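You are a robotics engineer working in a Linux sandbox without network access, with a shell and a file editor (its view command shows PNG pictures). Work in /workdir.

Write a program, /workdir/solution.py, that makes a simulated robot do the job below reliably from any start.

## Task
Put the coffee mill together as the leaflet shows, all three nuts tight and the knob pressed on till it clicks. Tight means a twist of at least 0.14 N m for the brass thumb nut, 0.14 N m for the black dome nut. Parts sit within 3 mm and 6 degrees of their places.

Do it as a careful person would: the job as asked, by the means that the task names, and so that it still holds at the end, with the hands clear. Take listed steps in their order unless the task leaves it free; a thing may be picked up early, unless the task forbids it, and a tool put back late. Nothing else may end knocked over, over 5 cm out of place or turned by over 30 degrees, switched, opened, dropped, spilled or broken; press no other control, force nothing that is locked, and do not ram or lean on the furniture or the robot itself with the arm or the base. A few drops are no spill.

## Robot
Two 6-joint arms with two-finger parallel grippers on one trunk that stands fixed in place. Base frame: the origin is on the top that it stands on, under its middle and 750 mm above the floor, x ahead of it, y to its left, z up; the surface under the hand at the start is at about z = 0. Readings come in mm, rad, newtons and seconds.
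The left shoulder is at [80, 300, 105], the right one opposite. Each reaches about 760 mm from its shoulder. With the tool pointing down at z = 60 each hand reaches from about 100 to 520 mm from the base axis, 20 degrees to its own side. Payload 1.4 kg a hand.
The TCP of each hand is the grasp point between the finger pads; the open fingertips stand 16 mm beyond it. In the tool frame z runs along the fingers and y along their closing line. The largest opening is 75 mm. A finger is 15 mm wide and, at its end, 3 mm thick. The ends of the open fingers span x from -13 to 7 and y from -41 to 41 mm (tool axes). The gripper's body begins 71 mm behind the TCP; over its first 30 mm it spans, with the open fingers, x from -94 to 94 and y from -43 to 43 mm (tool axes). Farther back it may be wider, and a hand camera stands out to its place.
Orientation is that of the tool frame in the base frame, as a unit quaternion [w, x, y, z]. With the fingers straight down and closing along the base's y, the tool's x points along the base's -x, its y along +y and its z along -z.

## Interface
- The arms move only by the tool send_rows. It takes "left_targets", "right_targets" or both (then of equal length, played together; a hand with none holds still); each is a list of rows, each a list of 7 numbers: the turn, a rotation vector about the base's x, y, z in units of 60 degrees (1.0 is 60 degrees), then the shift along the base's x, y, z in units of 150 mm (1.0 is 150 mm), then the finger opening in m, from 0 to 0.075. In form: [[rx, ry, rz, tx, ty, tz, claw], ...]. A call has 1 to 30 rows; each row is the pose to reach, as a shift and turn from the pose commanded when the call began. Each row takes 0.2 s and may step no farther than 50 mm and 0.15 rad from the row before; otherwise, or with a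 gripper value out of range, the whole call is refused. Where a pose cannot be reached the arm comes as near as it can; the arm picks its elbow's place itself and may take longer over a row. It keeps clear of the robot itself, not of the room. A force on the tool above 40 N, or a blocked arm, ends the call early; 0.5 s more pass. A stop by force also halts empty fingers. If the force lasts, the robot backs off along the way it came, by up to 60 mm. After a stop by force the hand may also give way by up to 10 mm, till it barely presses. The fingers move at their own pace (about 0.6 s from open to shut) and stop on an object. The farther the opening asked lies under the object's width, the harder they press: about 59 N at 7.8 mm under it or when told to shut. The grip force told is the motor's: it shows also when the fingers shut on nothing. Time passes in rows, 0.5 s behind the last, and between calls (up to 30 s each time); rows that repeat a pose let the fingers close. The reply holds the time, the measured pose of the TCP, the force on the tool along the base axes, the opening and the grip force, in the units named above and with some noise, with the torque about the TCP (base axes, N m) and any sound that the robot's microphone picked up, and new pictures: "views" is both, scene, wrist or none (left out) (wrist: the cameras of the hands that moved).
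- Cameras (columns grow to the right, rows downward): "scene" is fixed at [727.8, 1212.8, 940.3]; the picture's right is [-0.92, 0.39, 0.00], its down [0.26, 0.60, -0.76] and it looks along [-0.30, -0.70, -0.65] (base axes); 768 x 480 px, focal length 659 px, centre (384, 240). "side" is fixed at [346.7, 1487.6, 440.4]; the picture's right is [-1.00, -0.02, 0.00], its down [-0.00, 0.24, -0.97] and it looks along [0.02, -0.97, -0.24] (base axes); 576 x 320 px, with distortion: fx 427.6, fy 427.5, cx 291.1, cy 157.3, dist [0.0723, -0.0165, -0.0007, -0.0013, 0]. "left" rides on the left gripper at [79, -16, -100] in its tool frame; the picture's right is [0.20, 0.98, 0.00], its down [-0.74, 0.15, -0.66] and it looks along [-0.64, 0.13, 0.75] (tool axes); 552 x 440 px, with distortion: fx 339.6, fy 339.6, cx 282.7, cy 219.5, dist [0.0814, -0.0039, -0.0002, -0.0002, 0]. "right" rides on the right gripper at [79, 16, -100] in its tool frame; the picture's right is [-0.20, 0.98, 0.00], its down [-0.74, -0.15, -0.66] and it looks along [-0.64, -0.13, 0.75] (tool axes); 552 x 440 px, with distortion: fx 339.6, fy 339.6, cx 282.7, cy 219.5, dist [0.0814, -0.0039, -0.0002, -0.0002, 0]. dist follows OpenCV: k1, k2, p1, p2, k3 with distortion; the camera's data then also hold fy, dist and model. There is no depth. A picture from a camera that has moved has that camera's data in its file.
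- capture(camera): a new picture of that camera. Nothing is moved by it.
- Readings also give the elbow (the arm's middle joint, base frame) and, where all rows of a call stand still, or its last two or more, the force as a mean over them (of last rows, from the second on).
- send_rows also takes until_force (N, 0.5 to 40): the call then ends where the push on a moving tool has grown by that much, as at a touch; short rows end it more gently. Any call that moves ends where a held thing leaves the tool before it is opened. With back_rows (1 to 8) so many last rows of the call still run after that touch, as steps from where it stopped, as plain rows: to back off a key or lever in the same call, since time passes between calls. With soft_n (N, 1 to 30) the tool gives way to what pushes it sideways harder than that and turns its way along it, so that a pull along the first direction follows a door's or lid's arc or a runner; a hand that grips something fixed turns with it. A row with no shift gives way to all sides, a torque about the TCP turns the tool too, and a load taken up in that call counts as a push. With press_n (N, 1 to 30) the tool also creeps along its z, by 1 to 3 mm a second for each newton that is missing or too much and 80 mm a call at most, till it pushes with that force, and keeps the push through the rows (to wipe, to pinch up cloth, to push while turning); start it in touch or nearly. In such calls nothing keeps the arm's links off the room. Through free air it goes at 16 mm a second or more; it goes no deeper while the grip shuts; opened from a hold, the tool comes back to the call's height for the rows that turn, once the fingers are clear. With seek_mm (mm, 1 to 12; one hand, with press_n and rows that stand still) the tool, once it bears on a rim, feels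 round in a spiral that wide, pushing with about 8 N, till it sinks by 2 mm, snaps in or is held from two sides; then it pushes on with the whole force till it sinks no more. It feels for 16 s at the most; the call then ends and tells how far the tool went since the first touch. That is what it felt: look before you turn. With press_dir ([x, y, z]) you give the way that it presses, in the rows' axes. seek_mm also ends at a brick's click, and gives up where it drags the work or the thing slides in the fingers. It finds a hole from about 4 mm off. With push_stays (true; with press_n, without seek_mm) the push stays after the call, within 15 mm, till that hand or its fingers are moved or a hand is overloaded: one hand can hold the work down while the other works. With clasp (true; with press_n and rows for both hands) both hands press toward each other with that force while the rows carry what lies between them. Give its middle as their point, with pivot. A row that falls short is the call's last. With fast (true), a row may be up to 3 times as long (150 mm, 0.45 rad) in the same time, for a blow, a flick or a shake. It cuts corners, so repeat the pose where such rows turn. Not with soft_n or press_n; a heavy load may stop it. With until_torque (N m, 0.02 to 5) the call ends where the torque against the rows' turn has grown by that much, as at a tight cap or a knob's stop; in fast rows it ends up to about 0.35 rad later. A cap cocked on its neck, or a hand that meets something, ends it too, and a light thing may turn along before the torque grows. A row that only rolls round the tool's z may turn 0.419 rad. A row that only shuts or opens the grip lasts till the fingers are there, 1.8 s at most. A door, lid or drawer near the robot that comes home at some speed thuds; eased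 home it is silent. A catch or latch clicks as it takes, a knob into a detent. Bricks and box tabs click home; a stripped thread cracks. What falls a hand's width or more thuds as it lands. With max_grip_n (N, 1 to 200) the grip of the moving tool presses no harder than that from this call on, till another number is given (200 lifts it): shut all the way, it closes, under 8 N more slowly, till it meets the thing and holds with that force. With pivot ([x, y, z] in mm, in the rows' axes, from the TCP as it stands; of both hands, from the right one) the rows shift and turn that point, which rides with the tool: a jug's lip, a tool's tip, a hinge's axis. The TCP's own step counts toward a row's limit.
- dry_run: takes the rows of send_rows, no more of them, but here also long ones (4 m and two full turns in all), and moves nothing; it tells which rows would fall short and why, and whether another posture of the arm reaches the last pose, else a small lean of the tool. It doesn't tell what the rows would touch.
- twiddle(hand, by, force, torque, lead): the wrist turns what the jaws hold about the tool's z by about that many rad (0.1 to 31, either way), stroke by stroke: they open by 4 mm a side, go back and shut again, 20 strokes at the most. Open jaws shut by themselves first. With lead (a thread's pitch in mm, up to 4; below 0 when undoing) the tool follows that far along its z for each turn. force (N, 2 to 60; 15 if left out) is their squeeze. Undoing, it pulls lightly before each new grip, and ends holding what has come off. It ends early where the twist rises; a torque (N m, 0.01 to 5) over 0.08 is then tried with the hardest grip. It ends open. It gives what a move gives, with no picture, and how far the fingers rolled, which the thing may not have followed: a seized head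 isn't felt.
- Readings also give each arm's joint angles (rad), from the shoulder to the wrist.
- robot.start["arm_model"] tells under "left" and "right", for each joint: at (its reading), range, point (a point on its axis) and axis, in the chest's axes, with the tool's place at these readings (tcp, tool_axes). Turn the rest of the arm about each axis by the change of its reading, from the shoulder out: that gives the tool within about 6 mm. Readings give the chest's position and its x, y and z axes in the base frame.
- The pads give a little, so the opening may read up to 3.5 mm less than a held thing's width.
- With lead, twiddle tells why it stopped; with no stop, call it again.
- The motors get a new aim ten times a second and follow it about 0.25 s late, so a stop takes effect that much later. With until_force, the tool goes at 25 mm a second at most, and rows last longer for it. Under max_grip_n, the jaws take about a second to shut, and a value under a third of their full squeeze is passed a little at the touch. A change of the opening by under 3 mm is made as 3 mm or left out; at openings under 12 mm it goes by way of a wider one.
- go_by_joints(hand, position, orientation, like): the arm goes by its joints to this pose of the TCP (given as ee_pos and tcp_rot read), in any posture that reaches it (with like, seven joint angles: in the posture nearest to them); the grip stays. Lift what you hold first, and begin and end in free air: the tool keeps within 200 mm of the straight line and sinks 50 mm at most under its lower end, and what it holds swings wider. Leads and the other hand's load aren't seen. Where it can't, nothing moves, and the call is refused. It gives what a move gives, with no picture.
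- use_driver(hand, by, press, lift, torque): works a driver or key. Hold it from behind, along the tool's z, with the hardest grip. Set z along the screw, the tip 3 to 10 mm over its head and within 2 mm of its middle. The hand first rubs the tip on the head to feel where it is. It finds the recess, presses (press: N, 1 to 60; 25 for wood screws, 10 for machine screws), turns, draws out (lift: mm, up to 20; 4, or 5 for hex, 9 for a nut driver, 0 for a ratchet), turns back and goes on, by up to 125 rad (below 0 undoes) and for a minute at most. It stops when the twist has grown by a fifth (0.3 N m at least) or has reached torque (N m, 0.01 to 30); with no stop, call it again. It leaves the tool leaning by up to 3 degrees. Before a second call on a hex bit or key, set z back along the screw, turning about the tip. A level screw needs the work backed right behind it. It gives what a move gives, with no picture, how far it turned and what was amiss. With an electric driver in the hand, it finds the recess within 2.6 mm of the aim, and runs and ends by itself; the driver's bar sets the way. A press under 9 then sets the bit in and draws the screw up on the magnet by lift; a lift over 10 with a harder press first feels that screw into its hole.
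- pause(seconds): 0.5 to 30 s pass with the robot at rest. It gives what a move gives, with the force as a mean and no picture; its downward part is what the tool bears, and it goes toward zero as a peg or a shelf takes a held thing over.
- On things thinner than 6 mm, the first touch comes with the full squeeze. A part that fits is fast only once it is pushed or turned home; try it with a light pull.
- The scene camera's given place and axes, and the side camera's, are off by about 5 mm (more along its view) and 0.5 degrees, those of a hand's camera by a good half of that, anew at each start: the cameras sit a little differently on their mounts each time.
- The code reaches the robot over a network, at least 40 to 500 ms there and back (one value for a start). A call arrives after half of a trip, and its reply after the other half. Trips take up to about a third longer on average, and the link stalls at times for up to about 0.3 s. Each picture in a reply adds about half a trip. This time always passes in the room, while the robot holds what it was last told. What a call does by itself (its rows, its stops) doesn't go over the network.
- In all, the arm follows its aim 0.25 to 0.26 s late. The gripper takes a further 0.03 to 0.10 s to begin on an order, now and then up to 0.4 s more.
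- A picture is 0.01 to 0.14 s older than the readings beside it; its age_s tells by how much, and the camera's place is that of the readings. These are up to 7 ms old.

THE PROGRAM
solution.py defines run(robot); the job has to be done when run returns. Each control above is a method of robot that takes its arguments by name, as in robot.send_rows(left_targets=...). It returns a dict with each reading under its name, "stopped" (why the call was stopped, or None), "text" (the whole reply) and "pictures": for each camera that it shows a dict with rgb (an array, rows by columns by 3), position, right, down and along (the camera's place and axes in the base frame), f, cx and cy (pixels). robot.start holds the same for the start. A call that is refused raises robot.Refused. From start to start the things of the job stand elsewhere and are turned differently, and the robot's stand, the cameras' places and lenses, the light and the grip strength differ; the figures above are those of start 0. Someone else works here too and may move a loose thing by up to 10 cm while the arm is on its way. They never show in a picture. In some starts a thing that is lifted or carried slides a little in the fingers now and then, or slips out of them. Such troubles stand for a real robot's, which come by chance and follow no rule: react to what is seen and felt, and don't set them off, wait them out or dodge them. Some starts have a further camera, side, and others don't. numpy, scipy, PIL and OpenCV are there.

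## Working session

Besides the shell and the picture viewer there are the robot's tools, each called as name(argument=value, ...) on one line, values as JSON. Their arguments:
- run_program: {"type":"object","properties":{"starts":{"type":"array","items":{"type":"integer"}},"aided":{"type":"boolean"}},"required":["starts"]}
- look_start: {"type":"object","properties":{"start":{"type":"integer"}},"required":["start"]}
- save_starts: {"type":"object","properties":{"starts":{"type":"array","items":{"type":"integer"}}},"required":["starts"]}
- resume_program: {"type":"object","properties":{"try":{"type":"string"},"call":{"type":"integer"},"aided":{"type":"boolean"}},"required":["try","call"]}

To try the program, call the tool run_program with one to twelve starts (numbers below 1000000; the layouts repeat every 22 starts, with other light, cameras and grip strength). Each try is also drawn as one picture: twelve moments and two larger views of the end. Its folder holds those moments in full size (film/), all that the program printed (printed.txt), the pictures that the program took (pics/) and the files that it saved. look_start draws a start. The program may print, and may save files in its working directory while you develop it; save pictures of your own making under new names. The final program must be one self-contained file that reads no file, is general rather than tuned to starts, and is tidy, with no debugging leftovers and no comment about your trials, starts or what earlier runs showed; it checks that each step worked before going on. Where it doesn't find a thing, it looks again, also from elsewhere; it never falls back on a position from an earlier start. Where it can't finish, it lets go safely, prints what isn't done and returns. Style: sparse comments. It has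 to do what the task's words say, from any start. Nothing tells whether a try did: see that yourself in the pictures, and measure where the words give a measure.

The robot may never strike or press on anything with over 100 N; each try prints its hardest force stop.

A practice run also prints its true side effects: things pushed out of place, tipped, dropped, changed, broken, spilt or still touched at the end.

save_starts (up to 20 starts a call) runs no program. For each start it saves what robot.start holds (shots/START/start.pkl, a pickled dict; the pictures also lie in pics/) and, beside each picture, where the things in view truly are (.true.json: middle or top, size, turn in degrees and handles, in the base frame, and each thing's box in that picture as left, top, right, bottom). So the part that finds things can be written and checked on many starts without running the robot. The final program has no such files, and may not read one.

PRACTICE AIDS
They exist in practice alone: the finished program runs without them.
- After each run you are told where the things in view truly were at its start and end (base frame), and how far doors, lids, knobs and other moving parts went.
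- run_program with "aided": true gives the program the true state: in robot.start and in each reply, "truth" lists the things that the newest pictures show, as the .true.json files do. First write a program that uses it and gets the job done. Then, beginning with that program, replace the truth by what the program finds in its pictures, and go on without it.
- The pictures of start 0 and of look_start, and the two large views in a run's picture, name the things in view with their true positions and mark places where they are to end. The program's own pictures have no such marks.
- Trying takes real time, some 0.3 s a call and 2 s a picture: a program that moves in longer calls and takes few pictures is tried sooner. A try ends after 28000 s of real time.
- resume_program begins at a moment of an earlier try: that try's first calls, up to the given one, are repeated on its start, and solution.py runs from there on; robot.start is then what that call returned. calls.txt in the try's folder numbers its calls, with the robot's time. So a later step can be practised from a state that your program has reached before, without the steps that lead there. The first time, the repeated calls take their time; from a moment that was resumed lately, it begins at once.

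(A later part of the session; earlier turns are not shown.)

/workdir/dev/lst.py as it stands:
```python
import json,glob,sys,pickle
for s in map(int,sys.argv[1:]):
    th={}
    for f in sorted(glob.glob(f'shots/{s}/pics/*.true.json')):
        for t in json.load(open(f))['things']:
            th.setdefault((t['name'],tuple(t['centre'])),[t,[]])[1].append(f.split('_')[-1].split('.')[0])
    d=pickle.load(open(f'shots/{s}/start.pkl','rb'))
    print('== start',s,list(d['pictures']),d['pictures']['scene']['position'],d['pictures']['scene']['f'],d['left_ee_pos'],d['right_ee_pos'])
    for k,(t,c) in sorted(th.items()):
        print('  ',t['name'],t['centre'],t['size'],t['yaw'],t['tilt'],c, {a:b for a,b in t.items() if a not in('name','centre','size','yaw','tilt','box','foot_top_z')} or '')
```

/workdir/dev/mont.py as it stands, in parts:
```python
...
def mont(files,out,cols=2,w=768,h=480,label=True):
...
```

```bash
cd /workdir && cat src/60_world.py src/80_handling.py
```

```text
# ---------------------------------------------------------------- the table and what is on it

SEEN = 0.56
ON_TABLE = spread((3, 3, 0.1), (0.1, 0.1, 3))
SKIN = finger_skin()
MIDWAY = vec(0, -0.18, 1.5, 1.33, 0, 0)


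def about(point, cov):
    A = adjoint(pose(point))
    return A @ cov @ A.T


class Thing:
    """A part, or the easel. Its pose counts from its parent: an arm, another thing or the table (None)."""

    def __init__(self, belief, name, solid):
        self.belief, self.name, self.solid = belief, name, solid
        self.node, self.parent, self.known, self.done = belief.add(ON_TABLE), None, False, False
        self.slack = ON_TABLE
        self.skin = solid.P[np.unique(np.round(solid.P / 6), axis=0, return_index=True)[1]]

    def tool(self):
        return self.node.value() if self.parent is None else self.parent.tool() @ self.node.value()

    @property
    def T(self):
        return self.node.T if self.parent is None else self.parent.T @ self.node.T

    @property
    def middle(self):
        return apply(self.T, self.solid.middle)

    def hang(self, parent, slack):
        U = self.tool()
        self.belief.assign(self.node, U if parent is None else parent.tool().inverse() @ U)
        self.parent, self.slack = parent, slack

    def put(self, T, cov, parent=None, slack=ON_TABLE):
        self.belief.reset(self.node, T, cov)
        self.parent, self.slack, self.known = parent, slack, True


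def balls(arm, q, width):
    """Middles and radii of balls that cover an arm; the hand's come first, and their number."""
    frames = arm.frames(q, True)
    y, half = -17.0 * arm.side, max(32.0, width / 2 + 8)
    hand = [(a, b, -79, 19) for a in (-78, -55, -32, -10) for b in np.linspace(-half, half, 5)]
    hand += [(87, y, -107, 21), (50, y, -112, 10), (15, y, -118, 10), (-44, 0, -118, 32), (-44, 0, -160, 32)]
    fingers = [np.c_[(SKIN + (0, width / 2, 0)) * (1, s, 1), np.zeros(len(SKIN))] for s in (1, -1)]
    hand = np.vstack(fingers + [hand])
    shoulder, elbow, wrist = (frames[k][:3, 3] for k in (1, 2, 3))
    P = np.vstack([apply(frames[6] @ arm.wander.T, hand[:, :3]), apply(frames[4], [(45, 0, 0), (70, 0, 0), (0, 0, 38)]),
                   np.linspace(wrist, elbow, 6), np.linspace(elbow, shoulder, 6)[1:4]])
    return P, np.r_[hand[:, 3], 33, 33, 33, 38, [42] * 8], len(hand) + 2


def segment_distance(P, a, b):
    t = np.clip((P - a) @ (b - a) / ((b - a) @ (b - a)), 0, 1)
    return np.linalg.norm(P - a - t[:, None] * (b - a), axis=1)


def strain(arm, q):
    """How awkward a posture is."""
    return 0.15 * q[5] ** 2 + 0.6 * q[4] ** 2 + 0.03 / (arm.leeway(q) + 0.02)


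class World:
    def __init__(self, robot):
        self.robot, self.belief, self.solids = robot, Belief(), kit()
        self.left, self.right = self.arms = [Arm(robot, name, self.belief) for name in ("left", "right")]
        names = ["easel", "body", "drawer", "hopper", "lid", "block", "spindle", "crank", "ring", "wheel", "knob",
                 "dome", "nut 1", "nut 2"]
        self.things = {name: Thing(self.belief, name, self.solids[name.split()[0]]) for name in names}
        self.fixed = {name: self.belief.add(spread((4, 4, 8), 0.5), Picture(data).given)
                      for name, data in robot.start["pictures"].items() if name not in ("left", "right")}
        self.fingers = [Solid([finger(s)], 2) for s in (1, -1)]
        self.slide = Solid([box(*SLIDE)], 8, 4)
        self.jaws = Solid([finger(1, OPEN), finger(-1, OPEN)], 1)
        self.jaws.keep_edges(self.jaws.P[:, 2] > np.where(self.jaws.P[:, 0] > 0, -48, -40))
        self.rng = np.random.default_rng(1)

    def __getitem__(self, name):
        return self.things[name]

    def other(self, arm):
        return self.right if arm is self.left else self.left

    # ------------------------------------------------------------ room to move

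    def obstacles(self, arm=None, skip=()):
        return [(t.solid, t.T) for t in self.things.values()
                if t.known and t not in skip and (arm is None or t.parent is not arm)]

    def room(self, arm, path, width, load=None, obstacles=None, floor=0.0):
        """The least gap between the arm, with a load (thing, pose in the tool), and anything else."""
        gap, points, radii = np.inf, [], []
        post = arm.base[:3, 3]
        for q in path:
            P, r, hand = balls(arm, q, width)
            if load:
                extra = apply(arm.place(q) @ load[1], load[0].skin)
                P, r, hand = np.vstack([extra, P]), np.r_[np.zeros(len(extra)), r], hand + len(extra)
            own = np.minimum(segment_distance(P[:hand], post * (1, 1, 0), post) - 44,
                             segment_distance(P[:hand], post, P[-4]) - 36)
            gap = min(gap, (own - r[:hand]).min())
            points.append(P)
            radii.append(r)
        P, r = np.vstack(points), np.concatenate(radii)
        other = self.other(arm)
        Q, s, _ = balls(other, other.q, other.width)
        Q, s = np.vstack([Q[s > 0], other.T[:3, 3], other.base[:3, 3]]), np.r_[s[s > 0], 45, 60]
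        near = np.all((P > Q.min(0) - 150) & (P < Q.max(0) + 150), 1)
        if near.any():
            gap = min(gap, (np.linalg.norm(P[near, None] - Q, axis=2) - s - r[near, None]).min() - 10)
        gap = min(gap, (P[:, 2] - r).min() - floor, (np.hypot(P[:, 0], P[:, 1]) - r).min() - 52)
        for solid, T in self.obstacles(arm) if obstacles is None else obstacles:
            near = np.linalg.norm(P - apply(T, solid.middle), axis=1) - r < solid.radius + 40
            if near.any():
                gap = min(gap, (solid.distance(apply(inv(T), P[near])) - r[near]).min())
        return gap

    def carried(self, arm):
        return arm.held and (arm.held, arm.held.node.T)

    def route(self, arm, goal):
        """Joint values to pass on the way to a goal, high above the table where the way is long."""
        width, load, obstacles = max(arm.width, arm.opening), self.carried(arm), self.obstacles(arm)

        def room(*way):
            path = [q for a, b in zip(way, way[1:]) for q in np.linspace(a, b, 2 + int(norm((b - a) * LEVER) / 18))]
            return self.room(arm, path or way, width, load, obstacles)

        def raised(q, t):
            low, high = (v + q * (1, 0, 0, 0, 0, 1) for v in (MIDWAY, RAISED))
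            return q + (low - q) * t if t <= 1 else low + (high - low) * (t - 1)

        def lowest(q):
            T = arm.place(q)
            P = apply(T, [(0, 0, TIP), (87, 0, -107)])
            return min(P[0, 2], P[1, 2] - 21, apply(T @ load[1], load[0].skin)[:, 2].min() if load else np.inf)

        ends = room(arm.q), room(goal)
        need = [min(20.0, e - min(2.0, 0.3 * abs(e)) - 0.2) for e in ends]
        short = norm((goal - arm.q) * LEVER) < 160
        if short and room(arm.q, goal) > min(need):
            return [goal]
        levels = (0, 0.2, 0.4, 0.7, 1, 1.3, 1.6, 2)
        options = []
        for q, least in zip((arm.q, goal), need):
            high = [raised(q, t) for t in levels if t == 2 or lowest(raised(q, t)) > 135]
            options.append([(v, least) for v in high if room(q, v) > least])
        pairs = sorted(itertools.product(*(enumerate(o) for o in options)), key=lambda p: p[0][0] + p[1][0])
        for (_, (a, _)), (_, (b, _)) in pairs:
            if room(a, b) > min(20.0, room(a) - 2, room(b) - 2):
                return [a, b, goal]
        ways = []
        for q, least in zip((arm.q, goal), need):
            for k in range(150):
                via = np.clip(q + self.rng.normal(size=6) * (30 + k) / LEVER, arm.lo + 0.05, arm.hi - 0.05)
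                top = raised(via, 2)
                if arm.leeway(via) > 0.03 and room(via) > least and room(q, via, top) > least:
                    ways.append([via, top])
                    break
        if len(ways) == 2 and room(ways[0][1], ways[1][1]) > 10:
            return ways[0] + ways[1][::-1] + [goal]
        raise Stuck(f"no free way for the {arm.name} arm")

    def travel(self, arm, goal):
        for _ in range(3):
            way = self.route(arm, goal)
            if arm.follow([b for a, b in zip([arm.q] + way, way) if b is goal or norm(b - a) > 0.01]):
                return True
            if norm((goal - arm.q) * LEVER) < 25:
                return True
        return False

    # ------------------------------------------------------------ looking

    def screens(self, camera, arm=None, skip=None):
        """What may hide a thing: (solid, pose in the camera's axes, margin)."""
        back = inv(camera)
        found = [(t.solid, back @ t.T, -0.3 if t.parent or skip and skip.parent else 1.0)
                 for t in self.things.values() if t.known and t is not skip]
        for a in self.arms:
            grow, tool = (0.6 if a is arm else 12), back @ a.T
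            found += [(f, tool @ pose((0, s * a.width / 2, 0)), grow) for f, s in zip(self.fingers, (1, -1))]
            found.append((self.slide, tool, grow))
        return found

    def measure(self, pic, camera, thing, arm=None, slack=None, need=SEEN):
        """Refine a thing's pose, and the camera's, on one picture. Gives the fit, or None."""
        slack = thing.slack if slack is None else slack
        U = camera().inverse() @ thing.tool()
        fit = locate(pic, thing.solid, U.T, self.belief.spread(U) + slack, self.screens(camera().T, arm, thing),
                     self.rng)
        if fit is None or fit.score < need:
            return None
        info, pull = fit.blunted()
        fit.moved = self.belief.surprise(U, fit.T, info, pull) > 18
        if fit.moved:
            self.belief.loosen(thing.node, slack)
        self.belief.update(U, fit.T, info, pull)
        return fit

    def snap(self, arm):
        data = self.robot.capture(camera=arm.name)["pictures"][arm.name]
        pic = Picture(data)
        q = arm.backward(pic.given @ inv(arm.given_mount))
        if norm((q - arm.q) * LEVER) > 0.6:
            arm.q = q
        return pic

    def look(self, arm, *things):
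        """Take a picture and refine the given things, after what the hand holds."""
        pic = self.snap(arm)
        order = dict.fromkeys(([arm.held] if arm.held else []) + list(things))
        return {t: self.measure(pic, arm.camera, t, arm) for t in order if t.known}

    def vantage(self, arm, point, wish, far=190.0, skip=()):
        """A posture from which the hand camera sees a point, looking as nearly along `wish` as it can."""
        mount, options = arm.mount.T, []
        ray = mount[:3, :3] @ unit(vec(0, -0.3, 1))
        for heading, lean, d in itertools.product(np.arange(24) * PI / 12, np.arange(-30, 61, 10) * DEG, (1, 1.3, 1.7)):
            R = hand_turn(heading, lean)
            q = arm.solve(pose(point - R @ (mount[:3, 3] + ray * far * d), R), 0.06)
            if q is not None:
                options.append((math.acos(min(1, unit(wish) @ R @ ray)) + 0.5 * (d - 1) + 0.1 * strain(arm, q), q))
        obstacles, load = self.obstacles(arm), self.carried(arm)
        for _, q in sorted(options, key=lambda o: o[0]):
            eye = apply(arm.place(q), mount[:3, 3])
            if any(solid.hides(apply(inv(T), [point]), apply(inv(T), eye))[0] for solid, T in self.obstacles(arm, skip)):
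                continue
            if self.room(arm, [q], max(arm.width, arm.opening), load, obstacles) > 14:
                return q
        return None

    def gauge_camera(self, arm, pic):
        """Correct the hand camera's place by the outline of the open fingers."""
        U = arm.mount.value().inverse()
        fit = locate(pic, self.jaws, U.T, self.belief.spread(U) + spread(0.3, 0.1), (), self.rng)
        if fit and fit.score > 0.6:
            self.belief.update(U, fit.T, *fit.blunted())
            return True
        return False


# ---------------------------------------------------------------- taking and fitting parts

class Hold:
    """Where an upright part is pinched: at (x, y), fingertips down to `level`, across `width`."""

    def __init__(self, x, y, level, width, headings=None, cost=0.0):
        self.x, self.y, self.level, self.width, self.cost = x, y, level, width, cost
        self.headings = np.arange(24) * PI / 12 if headings is None else np.array(headings) * DEG

    def tool(self, heading, lean):
        R = hand_turn(heading, lean)
        p = vec(self.x, self.y, 0) - R @ (-1.5, 0, 11)
        p[2] = self.level - min(R[2] @ (x, 0, TIP) for x in (-5.4, 5.9))
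        return pose(p, R)


class Seat:
    """Where a part belongs: on `parent` at `place`; it may catch at `gates` and is free above `clear`."""

    def __init__(self, parent, place, gates, clear, play):
        self.parent, self.place, self.gates, self.clear, self.play = parent, place, gates, clear, play


ACROSS = [h + d for h in (0, 180) for d in (0, 15, -15, 30, -30)]
HOLDS = {
    "drawer": [Hold(0, -3.9, 27, 7.8, (90, 270))],
    "ring": [Hold(0, 0, 14.7, 42)],
    "spindle": [Hold(0, 0, 50, 9.8)],
    "hopper": [Hold(0, 0, 36.5, 19.2, ACROSS)],
    "nut": [Hold(0, 0, 4.5, 21.9)],
    "lid": [Hold(0, 0, 7, 29.8)],
    "wheel": [Hold(0, 0, 1.5, 39.2)],
    "crank": [Hold(28, 0, 1, 14, (0, 180))],
    "dome": [Hold(0, 0, 2, 21.4)],
}
SEATS = {
    "ring": Seat("body", (0, 0, POCKET), [14], 14, 1.0),
    "spindle": Seat("body", (0, 0, POCKET), [8], 30, 0.6),
    "hopper": Seat("body", (0, 0, PLATE), [54.4, 41.8, 33.4, 16], 91, 0.8),
    "nut 1": Seat("body", (STUD, STUD, PLATE + 4.3), [11.7], 12, 0.8),
    "nut 2": Seat("body", (-STUD, -STUD, PLATE + 4.3), [11.7], 12, 0.8),
    "lid": Seat("spindle", (0, 0, 60), [45, 32.4, 24], 45, 0.6),
    "wheel": Seat("spindle", (0, 0, 74), [31, 18.4, 10], 31, 0.8),
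    "crank": Seat("spindle", (0, 0, 84), [21, 8.4], 21, 0.6),
    "dome": Seat("spindle", (0, 0, 91.4), [13.6], 14, 0.8),
}
LEANS = np.array([0, 8, 16, 22, 28, 34, 40, 46, -8, -16, -24, -32]) * DEG


def lifted(T, height):
    return shifted(T, (0, 0, height))


class Handler:
    def __init__(self, world):
        self.world, self.belief = world, world.belief

    def reach(self, arm, T, heights, margin=0.05):
        """Joint values for a pose raised by each height, or None."""
        path = []
        for h in heights:
            path.append(arm.solve(lifted(T, h), margin))
            if path[-1] is None:
                return None
        return path

    def goals(self, thing):
        seat = SEATS[thing.name]
        parent = self.world[seat.parent]
        turns = thing.solid.turns or 24
        if thing.name == "crank":
            ahead = yaw_of(inv(parent.T) @ self.world["body"].T)
            return [pose(seat.place, rz(round(ahead / (PI / 2)) * PI / 2))]
        return [pose(seat.place, rz(2 * PI * k / turns)) for k in range(turns)]

    def plan(self, arm, thing):
        world, seat = self.world, SEATS[thing.name]
        parent, start = world[seat.parent], thing.T
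        obstacles = world.obstacles(skip=[thing])
        goals, options, known = self.goals(thing), [], {}

        def rated(T, heights):
            key = (*np.round(T[:3].ravel() * 20), heights[-1])
            if key not in known:
                path = self.reach(arm, T, heights)
                known[key] = path and (max(strain(arm, q) for q in path), path)
            return known[key]

        for hold in HOLDS[thing.name.split()[0]]:
            for lean, heading in itertools.product(LEANS, hold.headings):
                G = hold.tool(heading, lean)
                take = rated(start @ G, (0, 45))
                for goal in goals if take else ():
                    give = rated(parent.T @ goal @ G, (0, seat.clear + 8))
                    if give:
                        options.append((take[0] + 2 * give[0] + lean ** 2 + hold.cost, hold, G, goal, take[1], give[1]))
        options.sort(key=lambda o: o[0])
        rooms = {}
        for _, hold, G, goal, take, give in options:
            for path in (take, give):
                if id(path) not in rooms:
                    rooms[id(path)] = world.room(arm, path, hold.width + 14, None, obstacles, -2)
            if min(rooms[id(take)], rooms[id(give)]) > 0:
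                return hold, G, goal
        return None

    def take(self, arm, thing, hold, G):
        world = self.world
        arm.opening = min(OPEN, hold.width + 24)
        arm.jaws(arm.opening)
        world.travel(arm, arm.solve(lifted(thing.T @ G, 45), 0))
        near = [thing] + [t for t in world.things.values() if t.known and t is not thing and not t.parent and
                          t.name != "easel" and norm(t.middle - thing.middle) < 200]
        world.look(arm, *near)
        arm.line(lifted(thing.T @ G, 14))
        world.look(arm, thing)
        arm.line(lifted(thing.T @ G, 2), 6)
        arm.settle(thing.T @ G, 0.7, upright=1)
        world.look(arm, thing)
        arm.settle(thing.T @ G, 0.7, upright=1)
        arm.jaws(0)
        self.attach(arm, thing, vec(hold.x, hold.y, hold.level + 4))
        arm.line(lifted(arm.T, 45), 8)
        world.look(arm)

    def attach(self, arm, thing, point):
        """Note that the fingers have shut on a point of the thing, which centres and squares it."""
        thing.hang(arm, about(point, spread(1.2, 2.5)))
        arm.held = thing
        T = thing.node.T
        to_tool = adjoint(inv(pose(apply(T, point))) @ T)
        back = np.linalg.inv(to_tool)
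        self.belief.loosen(thing.node, back @ spread((0.4, 2, 0.3), (1.5, 0.5, 1.5)) @ back.T)
        U = thing.node.value() @ (inv(T) @ pose(apply(T, point)))
        axis = T[:3, 2]
        square = pose(U.T[:3, 3] * (1, 0, 1), rot(np.cross(axis, unit(axis * (1, 0, 1)))))
        self.belief.tell(U, square, (FREE, 0.25, FREE), (0.5, FREE, FREE))
```

```bash
cd /workdir && cat dev/H.py dev/x1.py dev/S.py dev/build.py dev/m6.py dev/layouts.py; cat runs/012_start11/log.txt | cut -c1-220 | head -120
```

```text
# ================= dev harness
import pickle, time, os, builtins, sys
np.set_printoptions(precision=2, suppress=True, linewidth=220)
_log = open('log.txt', 'w')
def P_(*a): builtins.print(*a, file=_log, flush=True)
TRUE = {'coffee mill body':'body','grounds drawer':'drawer','ring burr':'ring','burr spindle':'spindle','copper hopper':'hopper','hopper lid':'lid','grind wheel':'wheel','steel crank':'crank','brass thumb nut':'nut','black dome nut':'dome','crank knob':'knob','leaflet':'easel','spindle block':'block'}
class Proxy:
    def __init__(s, robot, n=0): s._r=robot; s.start=robot.start; s.Refused=robot.Refused; s.n=n; s.truth=robot.start.get('truth'); s.t0=time.time(); s.last=None
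    def __getattr__(s, k):
        f=getattr(s._r,k)
        def g(**kw):
            r=f(**kw); s.n+=1
            if r.get('truth'): s.truth=r['truth']
            if k!='capture':
                s.last=r; h='right' if 'right_targets' in kw and 'left_targets' not in kw else kw.get('hand','left')
                extra=[l for l in r['text'].split('\n') if not l.startswith(('time_s','left_','right_','chest','left joints','right joints')) and l]
                if VERBOSE or extra or r['stopped']: P_('  #%d %s t%.0f n%d'%(s.n,k[:4],r.get('time_s',0),len(kw.get(h+'_targets',[]))),h[0],r.get(h+'_ee_pos'),'F',r.get(h+'_mean force',r.get(h+'_force')),'T',r.get(h+'_torque'),'w',r.get(h+'_width'),r.get(h+'_grip_force'),r['stopped'] or '',*extra)
            return r
        return g
VERBOSE=False
def f6(d): return np.asarray(d)*[1,1,1,57.3,57.3,57.3]
def draw_(pic, items, name):
    im=(255*(pic.rgb[:,:,::-1]/255.)**.7).astype('uint8'); im=cv2.resize(im,None,fx=2,fy=2,interpolation=cv2.INTER_CUBIC)
    for uv,c in items:
        for u,v in (uv+.5)*2-.5: cv2.circle(im,(int(round(u)),int(round(v))),0,c,-1)
    if pic.size[0]==552: im=im[::-1,::-1]
    os.makedirs('o',exist_ok=True); cv2.imwrite('o/%s.jpg'%name,im,[1,90])
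_measure=World.measure
def measure(self,pic,camera,thing,arm=None,*a,**k):
    if not hasattr(pic,'n'): pic.n=self.robot.n; pic.items=[]
    before=inv(camera().T)@thing.T; W0=thing.node.T; f=_measure(self,pic,camera,thing,arm,*a,**k); T=inv(camera().T)@thing.T
    o=Outline(pic,thing.solid,T,self.screens(camera().T,arm,thing),1500)
    if len(o.P): pic.items.append((o.place(T)[0],(0,0,255) if f else (255,0,255))); draw_(pic,pic.items,'%04d'%pic.n)
    if f: P_('   see#%d'%pic.n,thing.name,'s%.2f p%.2f'%(f.score,f.part),'inn',f6(twist(before,f.T)).round(1),'MOVED' if f.moved else '')
    elif len(o.P): P_('   see#%d'%pic.n,thing.name,'FAILED p%.2f'%(o.shown/o.whole))
    return f
World.measure=measure
def bbox_mid(t): return apply(t.T,t.solid.middle)
def versus(w,*names):
    for n in names:
        t=w[n]; c=[x for x in w.robot.truth or [] if TRUE.get(x['name'])==n.split()[0]]
        if c:
            x=min(c,key=lambda x:norm(x['centre']-bbox_mid(t))); P_('   truth',n,x['centre'],x['yaw'],x['tilt'],x['foot_top_z'],'est-true',(bbox_mid(t)-x['centre']).round(1),'yaw %.1f tilt %.1f'%(yaw_of(t.T)/DEG,tilt_of(t.T)/DEG))
def true_pose(x,solid):
    R=rz(x['yaw']*DEG)
    if TRUE[x['name']]=='knob' and x['tilt']>45: R=R@rx(KNOB_SIGN*x['tilt']*DEG) if KNOB_AXIS=='x' else R@ry(KNOB_SIGN*x['tilt']*DEG)
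    T=pose(x['centre']-R@solid.middle,R)
    if x['tilt']<5 and x['foot_top_z'][0]<1: T[2,3]=0
    return T
KNOB_SIGN=1;KNOB_AXIS='y'
def seed(w,layout):
    sys.path.insert(0,'/workdir/dev'); import layouts; k=1
    for x in layouts.LAY[layout]:
        n=TRUE.get(x['name'])
        if n=='nut': n='nut %d'%k; k+=1
        if n: w[n].put(true_pose(x,w[n].solid),spread((1,1,.1),(.1,.1,1)))
    T=w['spindle'].T; w['block'].put(flat(T[0,3],T[1,3],yaw_of(T)),spread((1,1,.1),(.1,.1,1))); w['spindle'].put(pose((0,0,14)),spread((.4,.4,.1),(.5,.5,3)),w['block'],spread((.4,.4,.1),(.5,.5,3)))
def ck(w,name,job=None):
    S=dict(n=w.robot.n,cov=w.belief.cov,nodes=[(n.T,n.total) for n in w.belief.nodes],fixed=list(w.fixed),
      things={k:(t.parent and t.parent.name,t.known,t.done,t.slack) for k,t in w.things.items()},
      arms=[(a.q,a.aim,a.bias,a.visited,a.opening,a.held and a.held.name,a.given_mount) for a in w.arms])
    pickle.dump(S,open('ck_%s.pkl'%name,'wb')); P_('== CK',name,'call',w.robot.n,'real %.0f'%(time.time()-w.robot.t0))
def restore(robot,path):
    S=pickle.load(open(path,'rb')); r=Proxy(robot,S['n']); st=pickle.load(open(os.path.dirname(path)+'/start.pkl','rb')); pickle.dump(st,open('start.pkl','wb'))
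    r.start=st; w=World(r); w.belief.cov=S['cov']
    for n,(T,x) in zip(w.belief.nodes,S['nodes']): n.T,n.total=T,x
    by={**w.things,'left':w.left,'right':w.right,None:None}
    for k,(p,kn,d,sl) in S['things'].items(): t=w[k]; t.parent,t.known,t.done,t.slack=by[p],kn,d,sl
    for a,(q,aim,b,v,o,h,g) in zip(w.arms,S['arms']):
        if 'left_ee_pos' in robot.start: a.read(robot.start)
        else: a.width=max(o,20)
        a.q,a.aim,a.bias,a.visited,a.opening,a.held,a.given_mount=q,aim,b,v,o,by[h],g
    return w
def fresh(robot):
    pickle.dump(robot.start,open('start.pkl','wb')); return World(Proxy(robot))
def above(w,arm,thing,goal,h,off=(0,0)):
    return shifted(w[SEATS[thing.name].parent].T@goal,(*off,h))@inv(thing.node.T)
def rel(w,thing,goal): return f6(twist(w[SEATS[thing.name].parent].T@goal,thing.T)).round(1)
def run(robot):
    w=fresh(robot);seed(w,11);a=w.left;H=Handler(w)
    for h in w.arms: P_('gauge',w.gauge_camera(h,Picture(robot.start['pictures'][h.name])))
    a.line(pose(a.T[:3,3]+(0,0,40),hand_turn(0,.25)),30)
    for az in (.6,0,-.7):
        w.travel(a,vec(az,-.1,1.4,1.45,0,0));pic=w.snap(a);w.gauge_camera(a,pic)
        for t in w.things.values():
            if t.name!='knob' and t.name!='easel' and norm(t.middle-a.T[:3,3])<500: w.measure(pic,a.camera,t,a)
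    B=w['body'];V=[]
    for n,(x,y) in enumerate(((0,-1),(.7,-1),(-.7,-1),(1,0),(1,1),(0,1),(-1,1),(-1,0))):
        d=B.T[:3,:3]@unit(vec(x,y,0));q=w.vantage(a,apply(B.T,(0,0,40))+d*72,-d-.45*UP,200,[B])
        if q is None: continue
        w.travel(a,q);pic=w.snap(a)
        for t in w.things.values():
            if t.name not in('knob','easel','body') and norm(t.middle-a.T[:3,3])<400: w.measure(pic,a.camera,t,a)
        U=a.camera().inverse()@B.tool();V.append((pic,U.T,w.belief.spread(U),a.T,a.camera().T));P_(n,inv(U.T)[:3,3])
    pickle.dump([(dict(rgb=p.rgb,f=p.focal[0],cx=p.centre[0],cy=p.centre[1],dist=p.dist,position=p.given[:3,3],right=p.given[:3,0],down=p.given[:3,1],along=p.given[:3,2]),*r) for p,*r in V],open('views.pkl','wb'))
    ck(w,'survey')
    for name in('ring','spindle'):
        t=w[name];t0=time.time();hold,G,goal=H.plan(a,t);P_('plan',name,time.time()-t0,a.solve(t.T@G),a.solve(w['body'].T@goal@G))
        H.take(a,t,hold,G);P_('width',a.width,a.squeeze);versus(w,name);ck(w,'took_'+name)
        seat=SEATS[name];w.travel(a,a.solve(above(w,a,t,goal,seat.clear+8),0));w.look(a,w['body'])
        for h in (seat.gates[0]+6,seat.gates[0]+2):
            a.line(above(w,a,t,goal,h),8);P_(' line',rel(w,t,goal));n=w.robot.n;ok=a.settle(above(w,a,t,goal,h),.4,t.node.T[:3,3]);P_(' settle',ok,w.robot.n-n,rel(w,t,goal));w.look(a,w['body'],*([w['ring']] if name=='spindle' else []));P_(' look',rel(w,t,goal));versus(w,name,'body')
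        a.settle(above(w,a,t,goal,h),.4,t.node.T[:3,3])
        for h in np.arange(h-4,-5,-4):
            a.line(above(w,a,t,goal,h),4);P_(' down',h,rel(w,t,goal),a.force)
        w.look(a,w['body']);P_(' look',rel(w,t,goal));versus(w,name)
        a.jaws(hold.width+14);t.hang(w['body'],spread(.6,1));a.held=None;w.belief.loosen(t.node,spread(1,1))
        a.line(lifted(a.T,30 if name=='ring' else 10),8);w.look(a,w['body'],t);versus(w,name);P_(' final',rel(w,t,goal));ck(w,'put_'+name)
import glob as _g,pickle,time,sys,os
for _f in sorted(_g.glob('/workdir/src/*.py')): exec(compile(open(_f).read(),_f,'exec'))
np.set_printoptions(precision=2,suppress=True,linewidth=200)
from mont import mont
def draw(pic,items,zoom=2,crop=None,gamma=.7,flip=True,label=None):
    im=(255*(pic.rgb[:,:,::-1]/255.)**gamma).astype('uint8');pts=[]
    for solid,T,*scr in items:
        o=Outline(pic,solid,T,scr[0] if scr else (),most=2000);pts.append(o.place(T)[0])
    P=np.vstack(pts) if pts else np.zeros((0,2))
    if crop is None: crop=(0,0,*pic.size)
    elif isinstance(crop,int):
        if not len(P): return np.zeros((50,50,3),'uint8')
        lo=np.maximum(P.min(0)-crop,0).astype(int);hi=(P.max(0)+crop).astype(int);crop=(*lo,*hi)
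    im=im[crop[1]:crop[3],crop[0]:crop[2]]
    if zoom>20: zoom=zoom/max(im.shape[:2])
    im=cv2.resize(im,None,fx=zoom,fy=zoom,interpolation=cv2.INTER_CUBIC)
    for k,p in enumerate(pts):
        for u,v in (p-crop[:2]+.5)*zoom-.5: cv2.circle(im,(int(round(u)),int(round(v))),0,[(0,0,255),(0,255,0),(255,0,255),(0,255,255),(255,255,0)][k%5],-1)
    im=im[::-1,::-1].copy() if flip else im
    if label: cv2.putText(im,str(label),(3,14),0,.5,(0,255,255),1)
    return im
def rectify(pic,T,o,a,b,ra,rb,s=4,grid=10,gamma=.7):
    A,B=np.meshgrid(np.arange(ra[0],ra[1],1/s),np.arange(rb[1],rb[0],-1/s))
    uv=pic.project(apply(T,vec(*o)+A[...,None]*vec(*a)+B[...,None]*vec(*b))).astype(np.float32)
    im=cv2.remap((255*(pic.rgb[:,:,::-1]/255.)**gamma).astype('uint8'),uv,None,cv2.INTER_CUBIC)
    for x in range(int(np.ceil(ra[0]/grid))*grid,int(ra[1]),grid):
        for y in range(int(np.ceil(rb[0]/grid))*grid,int(rb[1])+1,grid):
            cv2.drawMarker(im,(int((x-ra[0])*s),int((rb[1]-y)*s)),(0,0,255) if x and y else (0,255,0),0,3)
        if x%(2*grid)==0: cv2.putText(im,str(x),(int((x-ra[0])*s)-8,im.shape[0]-3),0,.33,(0,255,255))
    for y in range(int(np.ceil(rb[0]/grid))*grid,int(rb[1])+1,grid): cv2.putText(im,str(y),(0,int((rb[1]-y)*s)+3),0,.33,(0,255,255))
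    return im
def coarse(pic,solid,T,cov,screens=(),reach=45,n=4,rolls=(0,)):
    c=apply(T,solid.middle);uv=pic.project(c);c0=[]
    for a in rolls:
        T1=turned(T,unit(c)*a,c);o=Outline(pic,solid,T1,screens,200)
        for s,d in peaks(o.slide(T1,reach,2),n):
            c0.append((s,turned(T1,np.cross(unit(c),pic.rays(uv+d)),np.zeros(3))))
    c0.sort(key=lambda x:-x[0])
    return max((Fit(pic,solid,T1,T1,cov,screens) for s,T1 in c0[:n]),key=lambda f:f.score)
def boot(pic,solid,T,screens=(),n=30,mm=9,deg=3,seed=0,reach=60):
    rng=np.random.default_rng(seed);c=apply(T,solid.middle);uv=pic.project(c);c0=[]
    for k in range(n):
        T1=turned(T,rng.normal(size=3)*deg*DEG*(k>0),c);T1=shifted(T1,unit(c)*rng.normal()*mm*(k>0));o=Outline(pic,solid,T1,screens,200)
        if len(o.P)<6: continue
        for s,d in peaks(o.slide(T1,reach,3),2):
            c0.append((s,turned(T1,np.cross(unit(c),pic.rays(uv+d)),np.zeros(3))))
    c0.sort(key=lambda x:-x[0])
    return max((Fit(pic,solid,T1,T1,spread(8,5),screens,(6,4,2.5,1.5,1)) for s,T1 in c0[:6]),key=lambda f:f.score)
def dims_fit(make,D,free,views,cov,iters=4,widths=None,sd=2.):
    """views: dicts with pic,T,prior,screens. Refines D[free] and the poses together."""
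    for it in range(iters):
        width=widths[it] if widths else max(1,3*.6**it)
        sol=make(D);E0=np.vstack([p.edges() for p in sol.pieces_for(D)]) if hasattr(sol,'pieces_for') else np.vstack([p.edges() for p in sol.pieces])
        row,t=sol.source;pts=lambda E:E[row,0]+(E[row,1]-E[row,0])*t[:,None]
        dP=np.stack([(pts(np.vstack([p.edges() for p in make({**D,k:D[k]+.01},True)]))-pts(E0))/.01 for k in free],2)
        n=len(free);Hh=np.eye(n)/sd**2;b=np.zeros(n);keep=[]
        for v in views:
            c=v.get('cov',cov);f=Fit(v['pic'],sol,v['T'],v['prior'],c,v.get('screens',()),(width*1.5,width));v['T']=f.T;v['score']=f.score;v['fit']=f
            if f.shown==0: continue
            o=f.outline;J,off,lk=o.equations(f.T,width);w=o.weight*lk/(lk+.15)/(12*(.4*width)**2)
            K=np.einsum('ij,ijk->ik',J[:,:3],dP[o.index]);st=np.linalg.inv(c)
            A=np.linalg.inv(J.T@(J*w[:,None])+st);Bm=J.T@(K*w[:,None]);g=J.T@(w*off)+st@twist(f.T,v['prior'])
            Hh+=K.T@(K*w[:,None])-Bm.T@A@Bm;b+=K.T@(w*off)-Bm.T@A@g
        d=np.linalg.solve(Hh,b);s=np.sqrt(np.diag(np.linalg.inv(Hh)))
        for k,x in zip(free,d): D[k]+=x
    print(' '.join('%s=%.2f(%.2f)'%(k,D[k],x) for k,x in zip(free,s)));print('scores',np.array([v['score'] for v in views]))
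    return make(D)
import glob,sys
def source(extra=''):
    return ''.join(open(f).read() for f in sorted(glob.glob('/workdir/src/*.py')))+extra
if __name__=='__main__':
    open('/workdir/solution.py','w').write(source(''.join(open(f).read() for f in sys.argv[1:])))
from m4 import *
L=pickle.load(open('../runs/010_start20/log.pkl','rb'))
D=dict(h=66,r=8,z0=63,z1=77,pr=22.4,nx=28.1,ny=5.15,s=52,sr=3,sz=93,br=4.64,w0=7.6,w1=17.3,wy=9.2,c=69.5,cz=55,w=66,pz=9.8,cr=5.7,zb=0)
exec('def make'+open('m3.py').read().split('def make')[1].split('body=make')[0])
body=make(D);ims=[]
for i,e in enumerate(L):
  if e['tag']=='S front':
    pic=Picture(e['r']['pictures']['left']);f=boot(pic,body,inv(pic.given)@flat(315,393,-85*DEG),n=50);print(i,f.score)
    ims+=[draw(pic,[(body,f.T)],1.2,gamma=.5),rectify(pic,f.T,(0,-66,0),(1,0,0),(0,0,1),(-80,80),(-10,100),4,10,.5)]
mont(ims[:6],'../view/a.png',3,660,500)
import json,glob,pickle,numpy as np,cv2
L={}
for s in range(40):
    for t in json.load(open(f'/workdir/shots/{s}/pics/000_scene.true.json'))['things']:
        L.setdefault(s%22,{})[(t['name'],tuple(t['centre']))]=t
LAY={k:list(v.values()) for k,v in L.items()}
if __name__=='__main__':
    ims=[]
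    S=0.27
    for k in range(22):
        im=np.full((290,380,3),255,np.uint8)
        P=lambda x,y:(int((900-y)*S),int((850-x)*S))
        for b in((60,300),(60,-300)):
            cv2.circle(im,P(*b),int(45*S),(0,0,0),-1);cv2.circle(im,P(*b),int(480*S),(200,200,200),1)
        cv2.circle(im,P(0,0),int(45*S),(120,60,60),-1)
        ab={'coffee mill body':'B','grounds drawer':'D','burr spindle':'S','copper hopper':'H','hopper lid':'L','grind wheel':'W','steel crank':'C','brass thumb nut':'t','black dome nut':'d','crank knob':'K','ring burr':'R'}
        for t in LAY[k]:
            c=np.array(t['centre'][:2]);a=np.radians(t['yaw']);R=np.array([[np.cos(a),-np.sin(a)],[np.sin(a),np.cos(a)]])
            pts=np.array([P(*(c+R@(np.array(t['size'][:2])*u/2))) for u in([1,1],[1,-1],[-1,-1],[-1,1])])
            cv2.polylines(im,[pts],True,(0,0,200) if t['name'] in ab else (150,150,0),1)
            if t['name'] in('coffee mill body','grounds drawer'): cv2.line(im,P(*c),P(*(c+R@[0,-90])),(0,150,0),1)
            if t['name'] in ab: cv2.putText(im,ab[t['name']],tuple(np.array(P(*c))+[3,-3]),0,0.45,(200,0,0),1)
        cv2.putText(im,str(k),(5,20),0,0.7,(0,0,0),2);cv2.rectangle(im,(0,0),(379,289),(0,0,0))
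        ims.append(im)
    ims+= [ims[0]*0]*2
    cv2.imwrite('view/a.png',np.vstack([np.hstack(ims[i:i+4]) for i in range(0,24,4)]))
gauge True
gauge True
   see#3 drawer s0.80 p0.51 inn [-20.   -5.4 -12.2  -0.3   3.2  -1. ] 
   see#3 nut 1 s0.66 p1.00 inn [ 0.5 -2.2 -0.9  0.2  0.1 -0.1] 
   see#3 nut 2 s0.68 p1.00 inn [-1.1 -0.6 -1.4  0.1 -0.2 -0.2] 
   see#5 crank FAILED p0.02
   see#5 nut 2 s0.69 p0.40 inn [ 6.2 -0.3  0.1  0.1 -0.1  0.2] 
   see#7 ring FAILED p0.09
   see#7 dome s0.89 p1.00 inn [-4.1  2.6 -1.6 -0.1 -0.1  0.3] 
   see#9 drawer s0.85 p0.13 inn [ 0.8  1.6  0.5  0.6 -0.4  0.7] 
   see#9 block s0.82 p0.41 inn [ 0.2  1.7  1.6  0.1 -0.2  0.3] 
   see#9 spindle s0.72 p0.30 inn [ 0.4  0.4  0.  -0.3  0.2  0.3] 
   see#9 crank s0.64 p0.57 inn [-0.1 -0.9  0.6  0.1  0.1  0.8] 
   see#9 dome FAILED p0.09
0 [  66.33 -127.46  220.3 ]
   see#11 drawer s0.90 p0.23 inn [-0.3 -1.   0.2  0.  -0.2  0.5] 
   see#11 block s0.90 p0.14 inn [ 0.7  1.1  0.3  0.  -0.   0.6] 
   see#11 spindle FAILED p0.05
1 [ 141.61 -115.3   205.41]
   see#14 drawer s0.70 p0.62 inn [ 2.6 -0.6 -5.5  0.9  0.3  0.2] 
   see#14 wheel s0.82 p0.46 inn [-1.   0.7 -0.3  0.   0.1  0. ] 
2 [-121.47  -64.4   225.35]
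   see#16 drawer s0.81 p0.71 inn [ 3.3 -2.3  0.7  0.  -0.5  0.3] 
   see#16 block s0.89 p0.63 inn [ 2.5 -0.3  0.9  0.1 -0.1 -0. ] 
   see#16 spindle s0.70 p0.62 inn [ 0.4  1.1 -0.3 -0.3 -0.3  0.2] 
   see#16 nut 2 s0.78 p0.21 inn [ 0.9 -0.1 -0.   0.  -0.  -0. ] 
3 [228.74  37.78 155.54]
  #17 send t40 n11 l [134.7, 369.3, 125.2] F [2.5, -1.4, 1.7] T [0.11, 0.03, 0.06] w 74.9 0.0  left hand out of reach, approached as far as the arm can: row 10 (row 10: the arm would meet the robot's body; short by 19.0 
  #18 send t41 n2 l [134.9, 369.3, 125.2] F [1.6, -0.2, 0.9] T [0.02, 0.02, 0.04] w 74.9 0.0  left hand out of reach, approached as far as the arm can: row 1 (row 1: the arm would meet the robot's body; short by 20.0 mm 
  #19 send t42 n2 l [134.9, 369.3, 125.2] F [0.3, -0.7, 1.1] T [-0.01, 0.03, 0.05] w 74.9 0.0  left hand out of reach, approached as far as the arm can: row 1 (row 1: the arm would meet the robot's body; short by 21.0 mm
   see#20 drawer s0.86 p0.62 inn [ 0.1 -2.1 -7.   0.4  0.7 -0.2] 
   see#20 block FAILED p0.01
   see#20 wheel s0.65 p0.20 inn [ 0.8  0.3  0.5 -0.  -0.1  0.2] 
   see#20 nut 1 s0.58 p0.98 inn [-0.4  1.2 -0.4  0.1  0.  -0. ] 
   see#20 nut 2 FAILED p0.48
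4 [168.92 153.89 173.7 ]
   see#22 drawer s0.83 p0.07 inn [-2.7 -1.4 -2.9  0.1  0.4  0.7] 
   see#22 crank s0.68 p1.00 inn [-0.3 -0.4 -0.9 -0.1  0.2  0.4] 
   see#22 wheel FAILED p1.00
5 [  8.39 232.32 157.18]
   see#24 drawer s0.85 p0.23 inn [-0.8  0.8 -0.6  0.1  0.1  0. ] 
   see#24 crank s0.76 p0.92 inn [ 0.3  0.2  0.1 -0.1  0.1 -0.6] 
   see#24 wheel s0.74 p0.30 inn [ 3.7 -3.6  1.3  0.1 -0.2 -0.1] 
   see#24 nut 2 s0.72 p1.00 inn [-0.3 -0.1 -0.2  0.  -0.  -0. ] 
6 [-126.74  195.13  155.93]
   see#26 drawer s0.67 p0.59 inn [ 0.5  1.   0.7 -0.  -0.1  0. ] 
   see#26 crank s0.78 p0.21 inn [-0.9  0.2 -0.2 -0.  -0.  -0. ] 
   see#26 nut 2 s0.71 p0.61 inn [-0.2  0.6 -0.3  0.1 -0.   0.2] 
7 [-189.37   72.14  181.03]
== CK survey call 26 real 50
plan ring 0.23368048667907715 [-0.74  0.38  1.74  0.92 -0.02  0.22] [ 0.55 -0.21  2.14  1.12 -0.06 -0.14]
   see#29 ring s0.75 p1.00 inn [-1.5 -0.4 -2.3 -0.2 -0.1  0. ] 
   see#29 block FAILED p0.01
   see#29 dome s0.87 p1.00 inn [-0.4 -0.4  0.1  0.   0.   0.7] 
   see#31 ring s0.73 p1.00 inn [-0.2 -0.3 -0.5 -0.2  0.1  0.1] 
   see#36 ring s0.74 p1.00 inn [-0.5 -0.   0.6  0.   0.1 -0.2] 
   see#47 ring s0.74 p0.84 inn [-0.3 -0.8 -0.   0.1 -1.1  0.2] 
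width 40.7 58.3
   truth ring [302.0, 54.0, 52.0] 104.0 1 [41.0, 64.0] est-true [0.8 0.4 0.6] yaw 105.0 tilt 1.2
== CK took_ring call 47 real 75
   see#49 ring s0.75 p0.84 inn [-0.2 -0.2 -0.2  0.3  0.8 -0.5] 
   see#49 body s0.69 p0.49 inn [-2.  -1.1 -1.6 -0.   0.  -0.3] 
 line [ 2.   0.7 18.9  0.3 -0.   0. ]
 settle False 8 [-0.3 -0.2 20.2  0.   0.3  0.3]
   see#59 ring s0.76 p0.84 inn [-0.  -0.1 -0.   0.1  0.5 -0.3] 
   see#59 body s0.68 p0.45 inn [-0.1  0.1 -0.4  0.1  0.  -0.1] 
 look [-0.7  0.3 20.4  0.1  0.4  0. ]
   truth ring [227.0, 406.0, 92.0] 157.0 1 [81.0, 104.0] est-true [-0.7 -0.4  2.3] yaw 157.8 tilt 0.4
   truth body [225.0, 406.0, 47.0] 158.0 0 [0.0, 93.0] est-true [ 0.8  0.1 -0.5] yaw 157.7 tilt 0.0
 line [ 0.3  0.2 15.9 -0.1  0.1 -0. ]
 settle True 0 [ 0.3  0.2 15.9 -0.1  0.1 -0. ]
   see#61 ring s0.78 p0.84 inn [-0.1 -0.1 -0.1  0.2  0.4 -0.2] 
   see#61 body s0.70 p0.45 inn [-0.2 -0.4 -0.2 -0.2  0.1 -0.1] 
 look [ 0.6  0.1 15.9  0.   0.1 -0. ]
   truth ring [226.0, 407.0, 88.0] 157.0 0 [77.0, 99.0] est-true [-0.8 -0.8  1.8] yaw 157.7 tilt 0.1
   truth body [225.0, 406.0, 47.0] 158.0 0 [0.0, 93.0] est-true [ 0.8  0.1 -0.5] yaw 157.7 tilt 0.0
 down 12 [-0.8 -0.7 15.1 -0.2  0.2  0.1] [1.  0.8 2.6]
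 down 8 [-0.7 -1.  14.9 -0.3  0.2  0.2] [2.1 0.1 7.9]
 down 4 [-0.8 -1.1 14.8 -0.6  0.4  0.2] [ 0.4  0.7 10.7]
 down 0 [-0.9 -1.3 14.6 -0.9  0.6  0.2] [ 0.4  0.4 14.2]
 down -4 [-1.2 -1.4 14.6 -1.5  1.1  0.2] [-0.2 -1.4 17.9]
   see#71 ring s0.76 p0.84 inn [ 0.2  0.1 -0.1  0.9 -0.7 -0.2] 
   see#71 body s0.71 p0.44 inn [ 0.2 -0.3 -0.5  0.   0.   0. ] 
 look [-1.3 -1.2 14.8 -1.4  0.9  0.1]
   truth ring [227.0, 407.0, 87.0] 158.0 1 [76.0, 98.0] est-true [ 0.3 -0.4  1.7] yaw 157.8 tilt 1.6
   see#74 body s0.69 p0.41 inn [-0.3 -0.  -0.3 -0.1  0.2  0. ] 
   see#74 ring FAILED p0.84
   truth ring [228.0, 407.0, 87.0] 158.0 0 [76.0, 98.0] est-true [-1.6 -0.9 -8.3] yaw 157.8 tilt 0.4
 final [-0.7 -0.2  4.8 -0.3  0.3  0. ]
== CK put_ring call 74 real 124
plan spindle 0.22785329818725586 [-0.44 -0.2   2.2   0.93 -0.15 -0.33] [ 0.55 -0.34  2.1   1.17  0.06  0.36]
   see#77 spindle s0.68 p1.00 inn [-1.8 -1.7  1.3 -0.2 -0.  -2.8] 
   see#77 block s0.96 p0.45 inn [-0.  -1.2  1.   0.1 -0.1 -0. ] 
   see#77 dome s0.87 p0.28 inn [ 1.4  1.2  0.1  0.   0.  -0. ] 
   see#79 spindle s0.71 p1.00 inn [-1.  -0.7  0.7 -0.1  0.   0.6] 
   see#87 spindle s0.74 p1.00 inn [ 0.2 -0.3 -0.3 -0.3  0.   0.5] 
   see#91 spindle s0.64 p0.76 inn [ 0.2  0.5  1.3  0.8 -0.3  1.4] 
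width 8.6 58.5
   truth spindle [261.0, 194.0, 105.0] -121.0 1 [49.0, 162.0] est-true [-0.4 -0.7  0.8] yaw -121.4 tilt 0.5
== CK took_spindle call 91 real 143
   see#93 spindle s0.62 p0.76 inn [-0.4 -1.3  0.8 -0.5  0.2 -0.6] 
   see#93 body s0.69 p0.25 inn [-0.4 -1.4 -2.1 -0.1  0.1 -0.5] 
 line [-2.1 -1.4 13.1 -0.2 -0.   0.1]
 settle False 8 [-0.3 -1.4 13.8 -0.3  0.  -0. ]
   see#103 spindle s0.65 p0.67 inn [ 0.   0.5 -0.3  0.3  0.1  0.5] 
   see#103 body s0.85 p0.24 inn [-0.7 -0.2 -0.3 -0.   0.   0.1] 
   see#103 ring s0.78 p0.64 inn [ 1.1  0.4 -4.2 -0.2 -0.3 -0.1] 
 look [-0.5 -0.9 13.9 -0.2  0.2 -0. ]
   truth spindle [226.0, 408.0, 122.0] -21.0 1 [66.0, 179.0] est-true [-0.4 -2.3  3.3] yaw -22.3 tilt 0.3
   truth body [225.0, 406.0, 47.0] 158.0 0 [0.0, 93.0] est-true [ 1.2  0.2 -0.5] yaw 157.7 tilt 0.0
 line [-0.5 -0.2  9.8 -0.2  0.1  0.1]
 settle False 8 [-0.3 -0.3  9.9 -0.  -0.   0. ]
   see#113 spindle s0.65 p0.67 inn [-0.1  0.2 -0.2  0.2  0.1 -0. ] 
   see#113 body s0.84 p0.24 inn [ 0.  -0.2 -0.1  0.  -0.1  0.2] 
   see#113 ring s0.79 p0.64 inn [ 0.2 -0.6 -1.   0.1 -0.1  0.2] 
 look [-0.   0.1  9.6 -0.   0.1 -0.1]
   truth spindle [227.0, 408.0, 118.0] -21.0 0 [62.0, 175.0] est-true [-0.7 -1.7  3.1] yaw -22.4 tilt 0.1
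   truth body [225.0, 406.0, 47.0] 158.0 0 [0.0, 93.0] est-true [ 1.2  0.3 -0.5] yaw 157.8 tilt 0.0
 down 6 [-0.8 -0.8  7.4 -0.   0.1 -0.1] [-0.4 -0.5  0.8]
 down 2 [-0.4 -1.3  2.1 -0.2  0.1 -0.1] [-0.5  0.2  0.6]
```

```bash
cd /workdir && cat runs/012_start11/log.txt | cut -c1-220 | tail -n +121; cat runs/012_start11/printed.txt | head; ls runs/012_start11 runs/012_start11/o | head -80; python dev/lst.py 11
```

```text
 down -2 [-0.5 -1.1  1.9  0.3 -0.  -0. ] [-0.1  0.6  2.9]
   see#117 spindle s0.66 p0.62 inn [-0.   0.1 -0.2  0.   0.1  0.4] 
   see#117 body s0.84 p0.26 inn [-0.  -0.2 -0.   0.  -0.1  0.1] 
 look [-0.1 -0.7  1.9  0.2  0.  -0.1]
   truth spindle [226.0, 407.0, 111.0] -21.0 0 [54.0, 167.0] est-true [-0.2 -1.5  2.3] yaw -22.3 tilt 0.2
   see#120 body s0.85 p0.22 inn [ 0.3  0.3  0.1 -0.   0.1  0.2] 
   see#120 spindle s0.68 p0.88 inn [-1.3 -2.6  0.2 -1.1  0.5 -1. ] 
   truth spindle [226.0, 407.0, 111.0] -21.0 0 [54.0, 167.0] est-true [-0.1 -1.   2.1] yaw -22.8 tilt 0.2
 final [-0.2 -0.5  1.7 -0.3  0.  -0.6]
== CK put_spindle call 120 real 190
runs/012_start11:
calls.txt
ck_put_ring.pkl
ck_put_spindle.pkl
ck_survey.pkl
ck_took_ring.pkl
ck_took_spindle.pkl
film
film.png
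log.txt
o
pics
printed.txt
solution.py
start.pkl
views.pkl

runs/012_start11/o:
0003.jpg
0005.jpg
0007.jpg
0009.jpg
0011.jpg
0014.jpg
0016.jpg
0020.jpg
0022.jpg
0024.jpg
0026.jpg
0029.jpg
0031.jpg
0036.jpg
0047.jpg
0049.jpg
0059.jpg
0061.jpg
0071.jpg
0074.jpg
0077.jpg
0079.jpg
0087.jpg
0091.jpg
0093.jpg
0103.jpg
0113.jpg
0117.jpg
0120.jpg
== start 11 ['scene', 'right', 'left', 'side'] [-111.2  989.9  943.1] 478.4 [394.1, 296.9, 112.6] [395.3, -296.7, 120.4]
   black dome nut [411.0, 129.0, 10.0] [22.0, 22.0, 20.0] -140.0 0 ['left', 'right', 'scene', 'side'] 
   brass thumb nut [260.0, 717.0, 8.0] [22.0, 22.0, 15.0] 145.0 0 ['left', 'right', 'scene', 'side'] 
   brass thumb nut [405.0, 570.0, 8.0] [22.0, 22.0, 15.0] 129.0 0 ['left', 'right', 'scene', 'side'] 
   burr spindle [263.0, 193.0, 63.0] [25.0, 25.0, 113.0] -121.0 0 ['left', 'right', 'scene', 'side'] 
   coffee mill body [225.0, 406.0, 47.0] [140.0, 138.0, 93.0] 158.0 0 ['left', 'right', 'scene', 'side'] 
   copper hopper [68.0, 748.0, 23.0] [127.0, 127.0, 46.0] 117.0 0 ['left', 'right', 'scene', 'side'] 
   crank knob [334.0, 792.0, 13.0] [29.0, 29.0, 40.0] -171.0 81 ['left', 'right', 'scene', 'side'] 
   grind wheel [80.0, 472.0, 5.0] [40.0, 40.0, 10.0] -178.0 0 ['left', 'right', 'scene', 'side'] 
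   grounds drawer [280.0, 586.0, 21.0] [104.0, 136.0, 42.0] 89.0 0 ['left', 'right', 'scene', 'side'] 
   hopper lid [162.0, 23.0, 7.0] [82.0, 82.0, 14.0] 65.0 0 ['left', 'right', 'scene', 'side'] 
   leaflet [561.0, 344.0, 133.0] [420.0, 193.0, 265.0] -92.0 0 ['left', 'right', 'scene', 'side'] 
   ring burr [304.0, 54.0, 11.0] [53.0, 42.0, 22.0] 105.0 0 ['left', 'right', 'scene', 'side'] 
   ring shelf [341.0, -270.0, 6.0] [133.0, 119.0, 12.0] -90.0 0 ['left', 'right', 'scene', 'side'] 
   steel crank [370.0, 376.0, 12.0] [106.0, 24.0, 24.0] -106.0 0 ['left', 'right', 'scene', 'side'] 
   wooden pillar [228.0, -330.0, 60.0] [18.0, 18.0, 100.0] -90.0 0 ['left', 'right', 'scene', 'side'] 
   wooden pillar [228.0, -280.0, 60.0] [18.0, 18.0, 100.0] -90.0 0 ['left', 'right', 'scene', 'side'] 
```

```bash
cd /workdir && cat dev/mont.py; python -c "
import cv2,sys
sys.path.insert(0,'dev')
from mont import mont
ims=[cv2.imread('runs/012_start11/o/%04d.jpg'%n) for n in (71,74,93,103)]
mont(ims,'view/a.png',2,830,660)"
```

```text
import sys,cv2,numpy as np
def mont(files,out,cols=2,w=768,h=480,label=True):
    ims=[]
    for f in files:
        im=cv2.imread(f) if isinstance(f,str) else f
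        s=min(w/im.shape[1],h/im.shape[0])
        im=cv2.resize(im,None,fx=s,fy=s,interpolation=cv2.INTER_AREA if s<1 else cv2.INTER_CUBIC)
        c=np.zeros((h,w,3),np.uint8); c[:im.shape[0],:im.shape[1]]=im[:h,:w]
        if label and isinstance(f,str): cv2.putText(c,f[-40:],(3,14),0,0.45,(0,255,255),1)
        ims.append(c)
    while len(ims)%cols: ims.append(np.zeros((h,w,3),np.uint8))
    cv2.imwrite(out,np.vstack([np.hstack(ims[i:i+cols]) for i in range(0,len(ims),cols)]))
if __name__=='__main__':
    mont(sys.argv[5:],sys.argv[1],int(sys.argv[2]),int(sys.argv[3]),int(sys.argv[4]))
```

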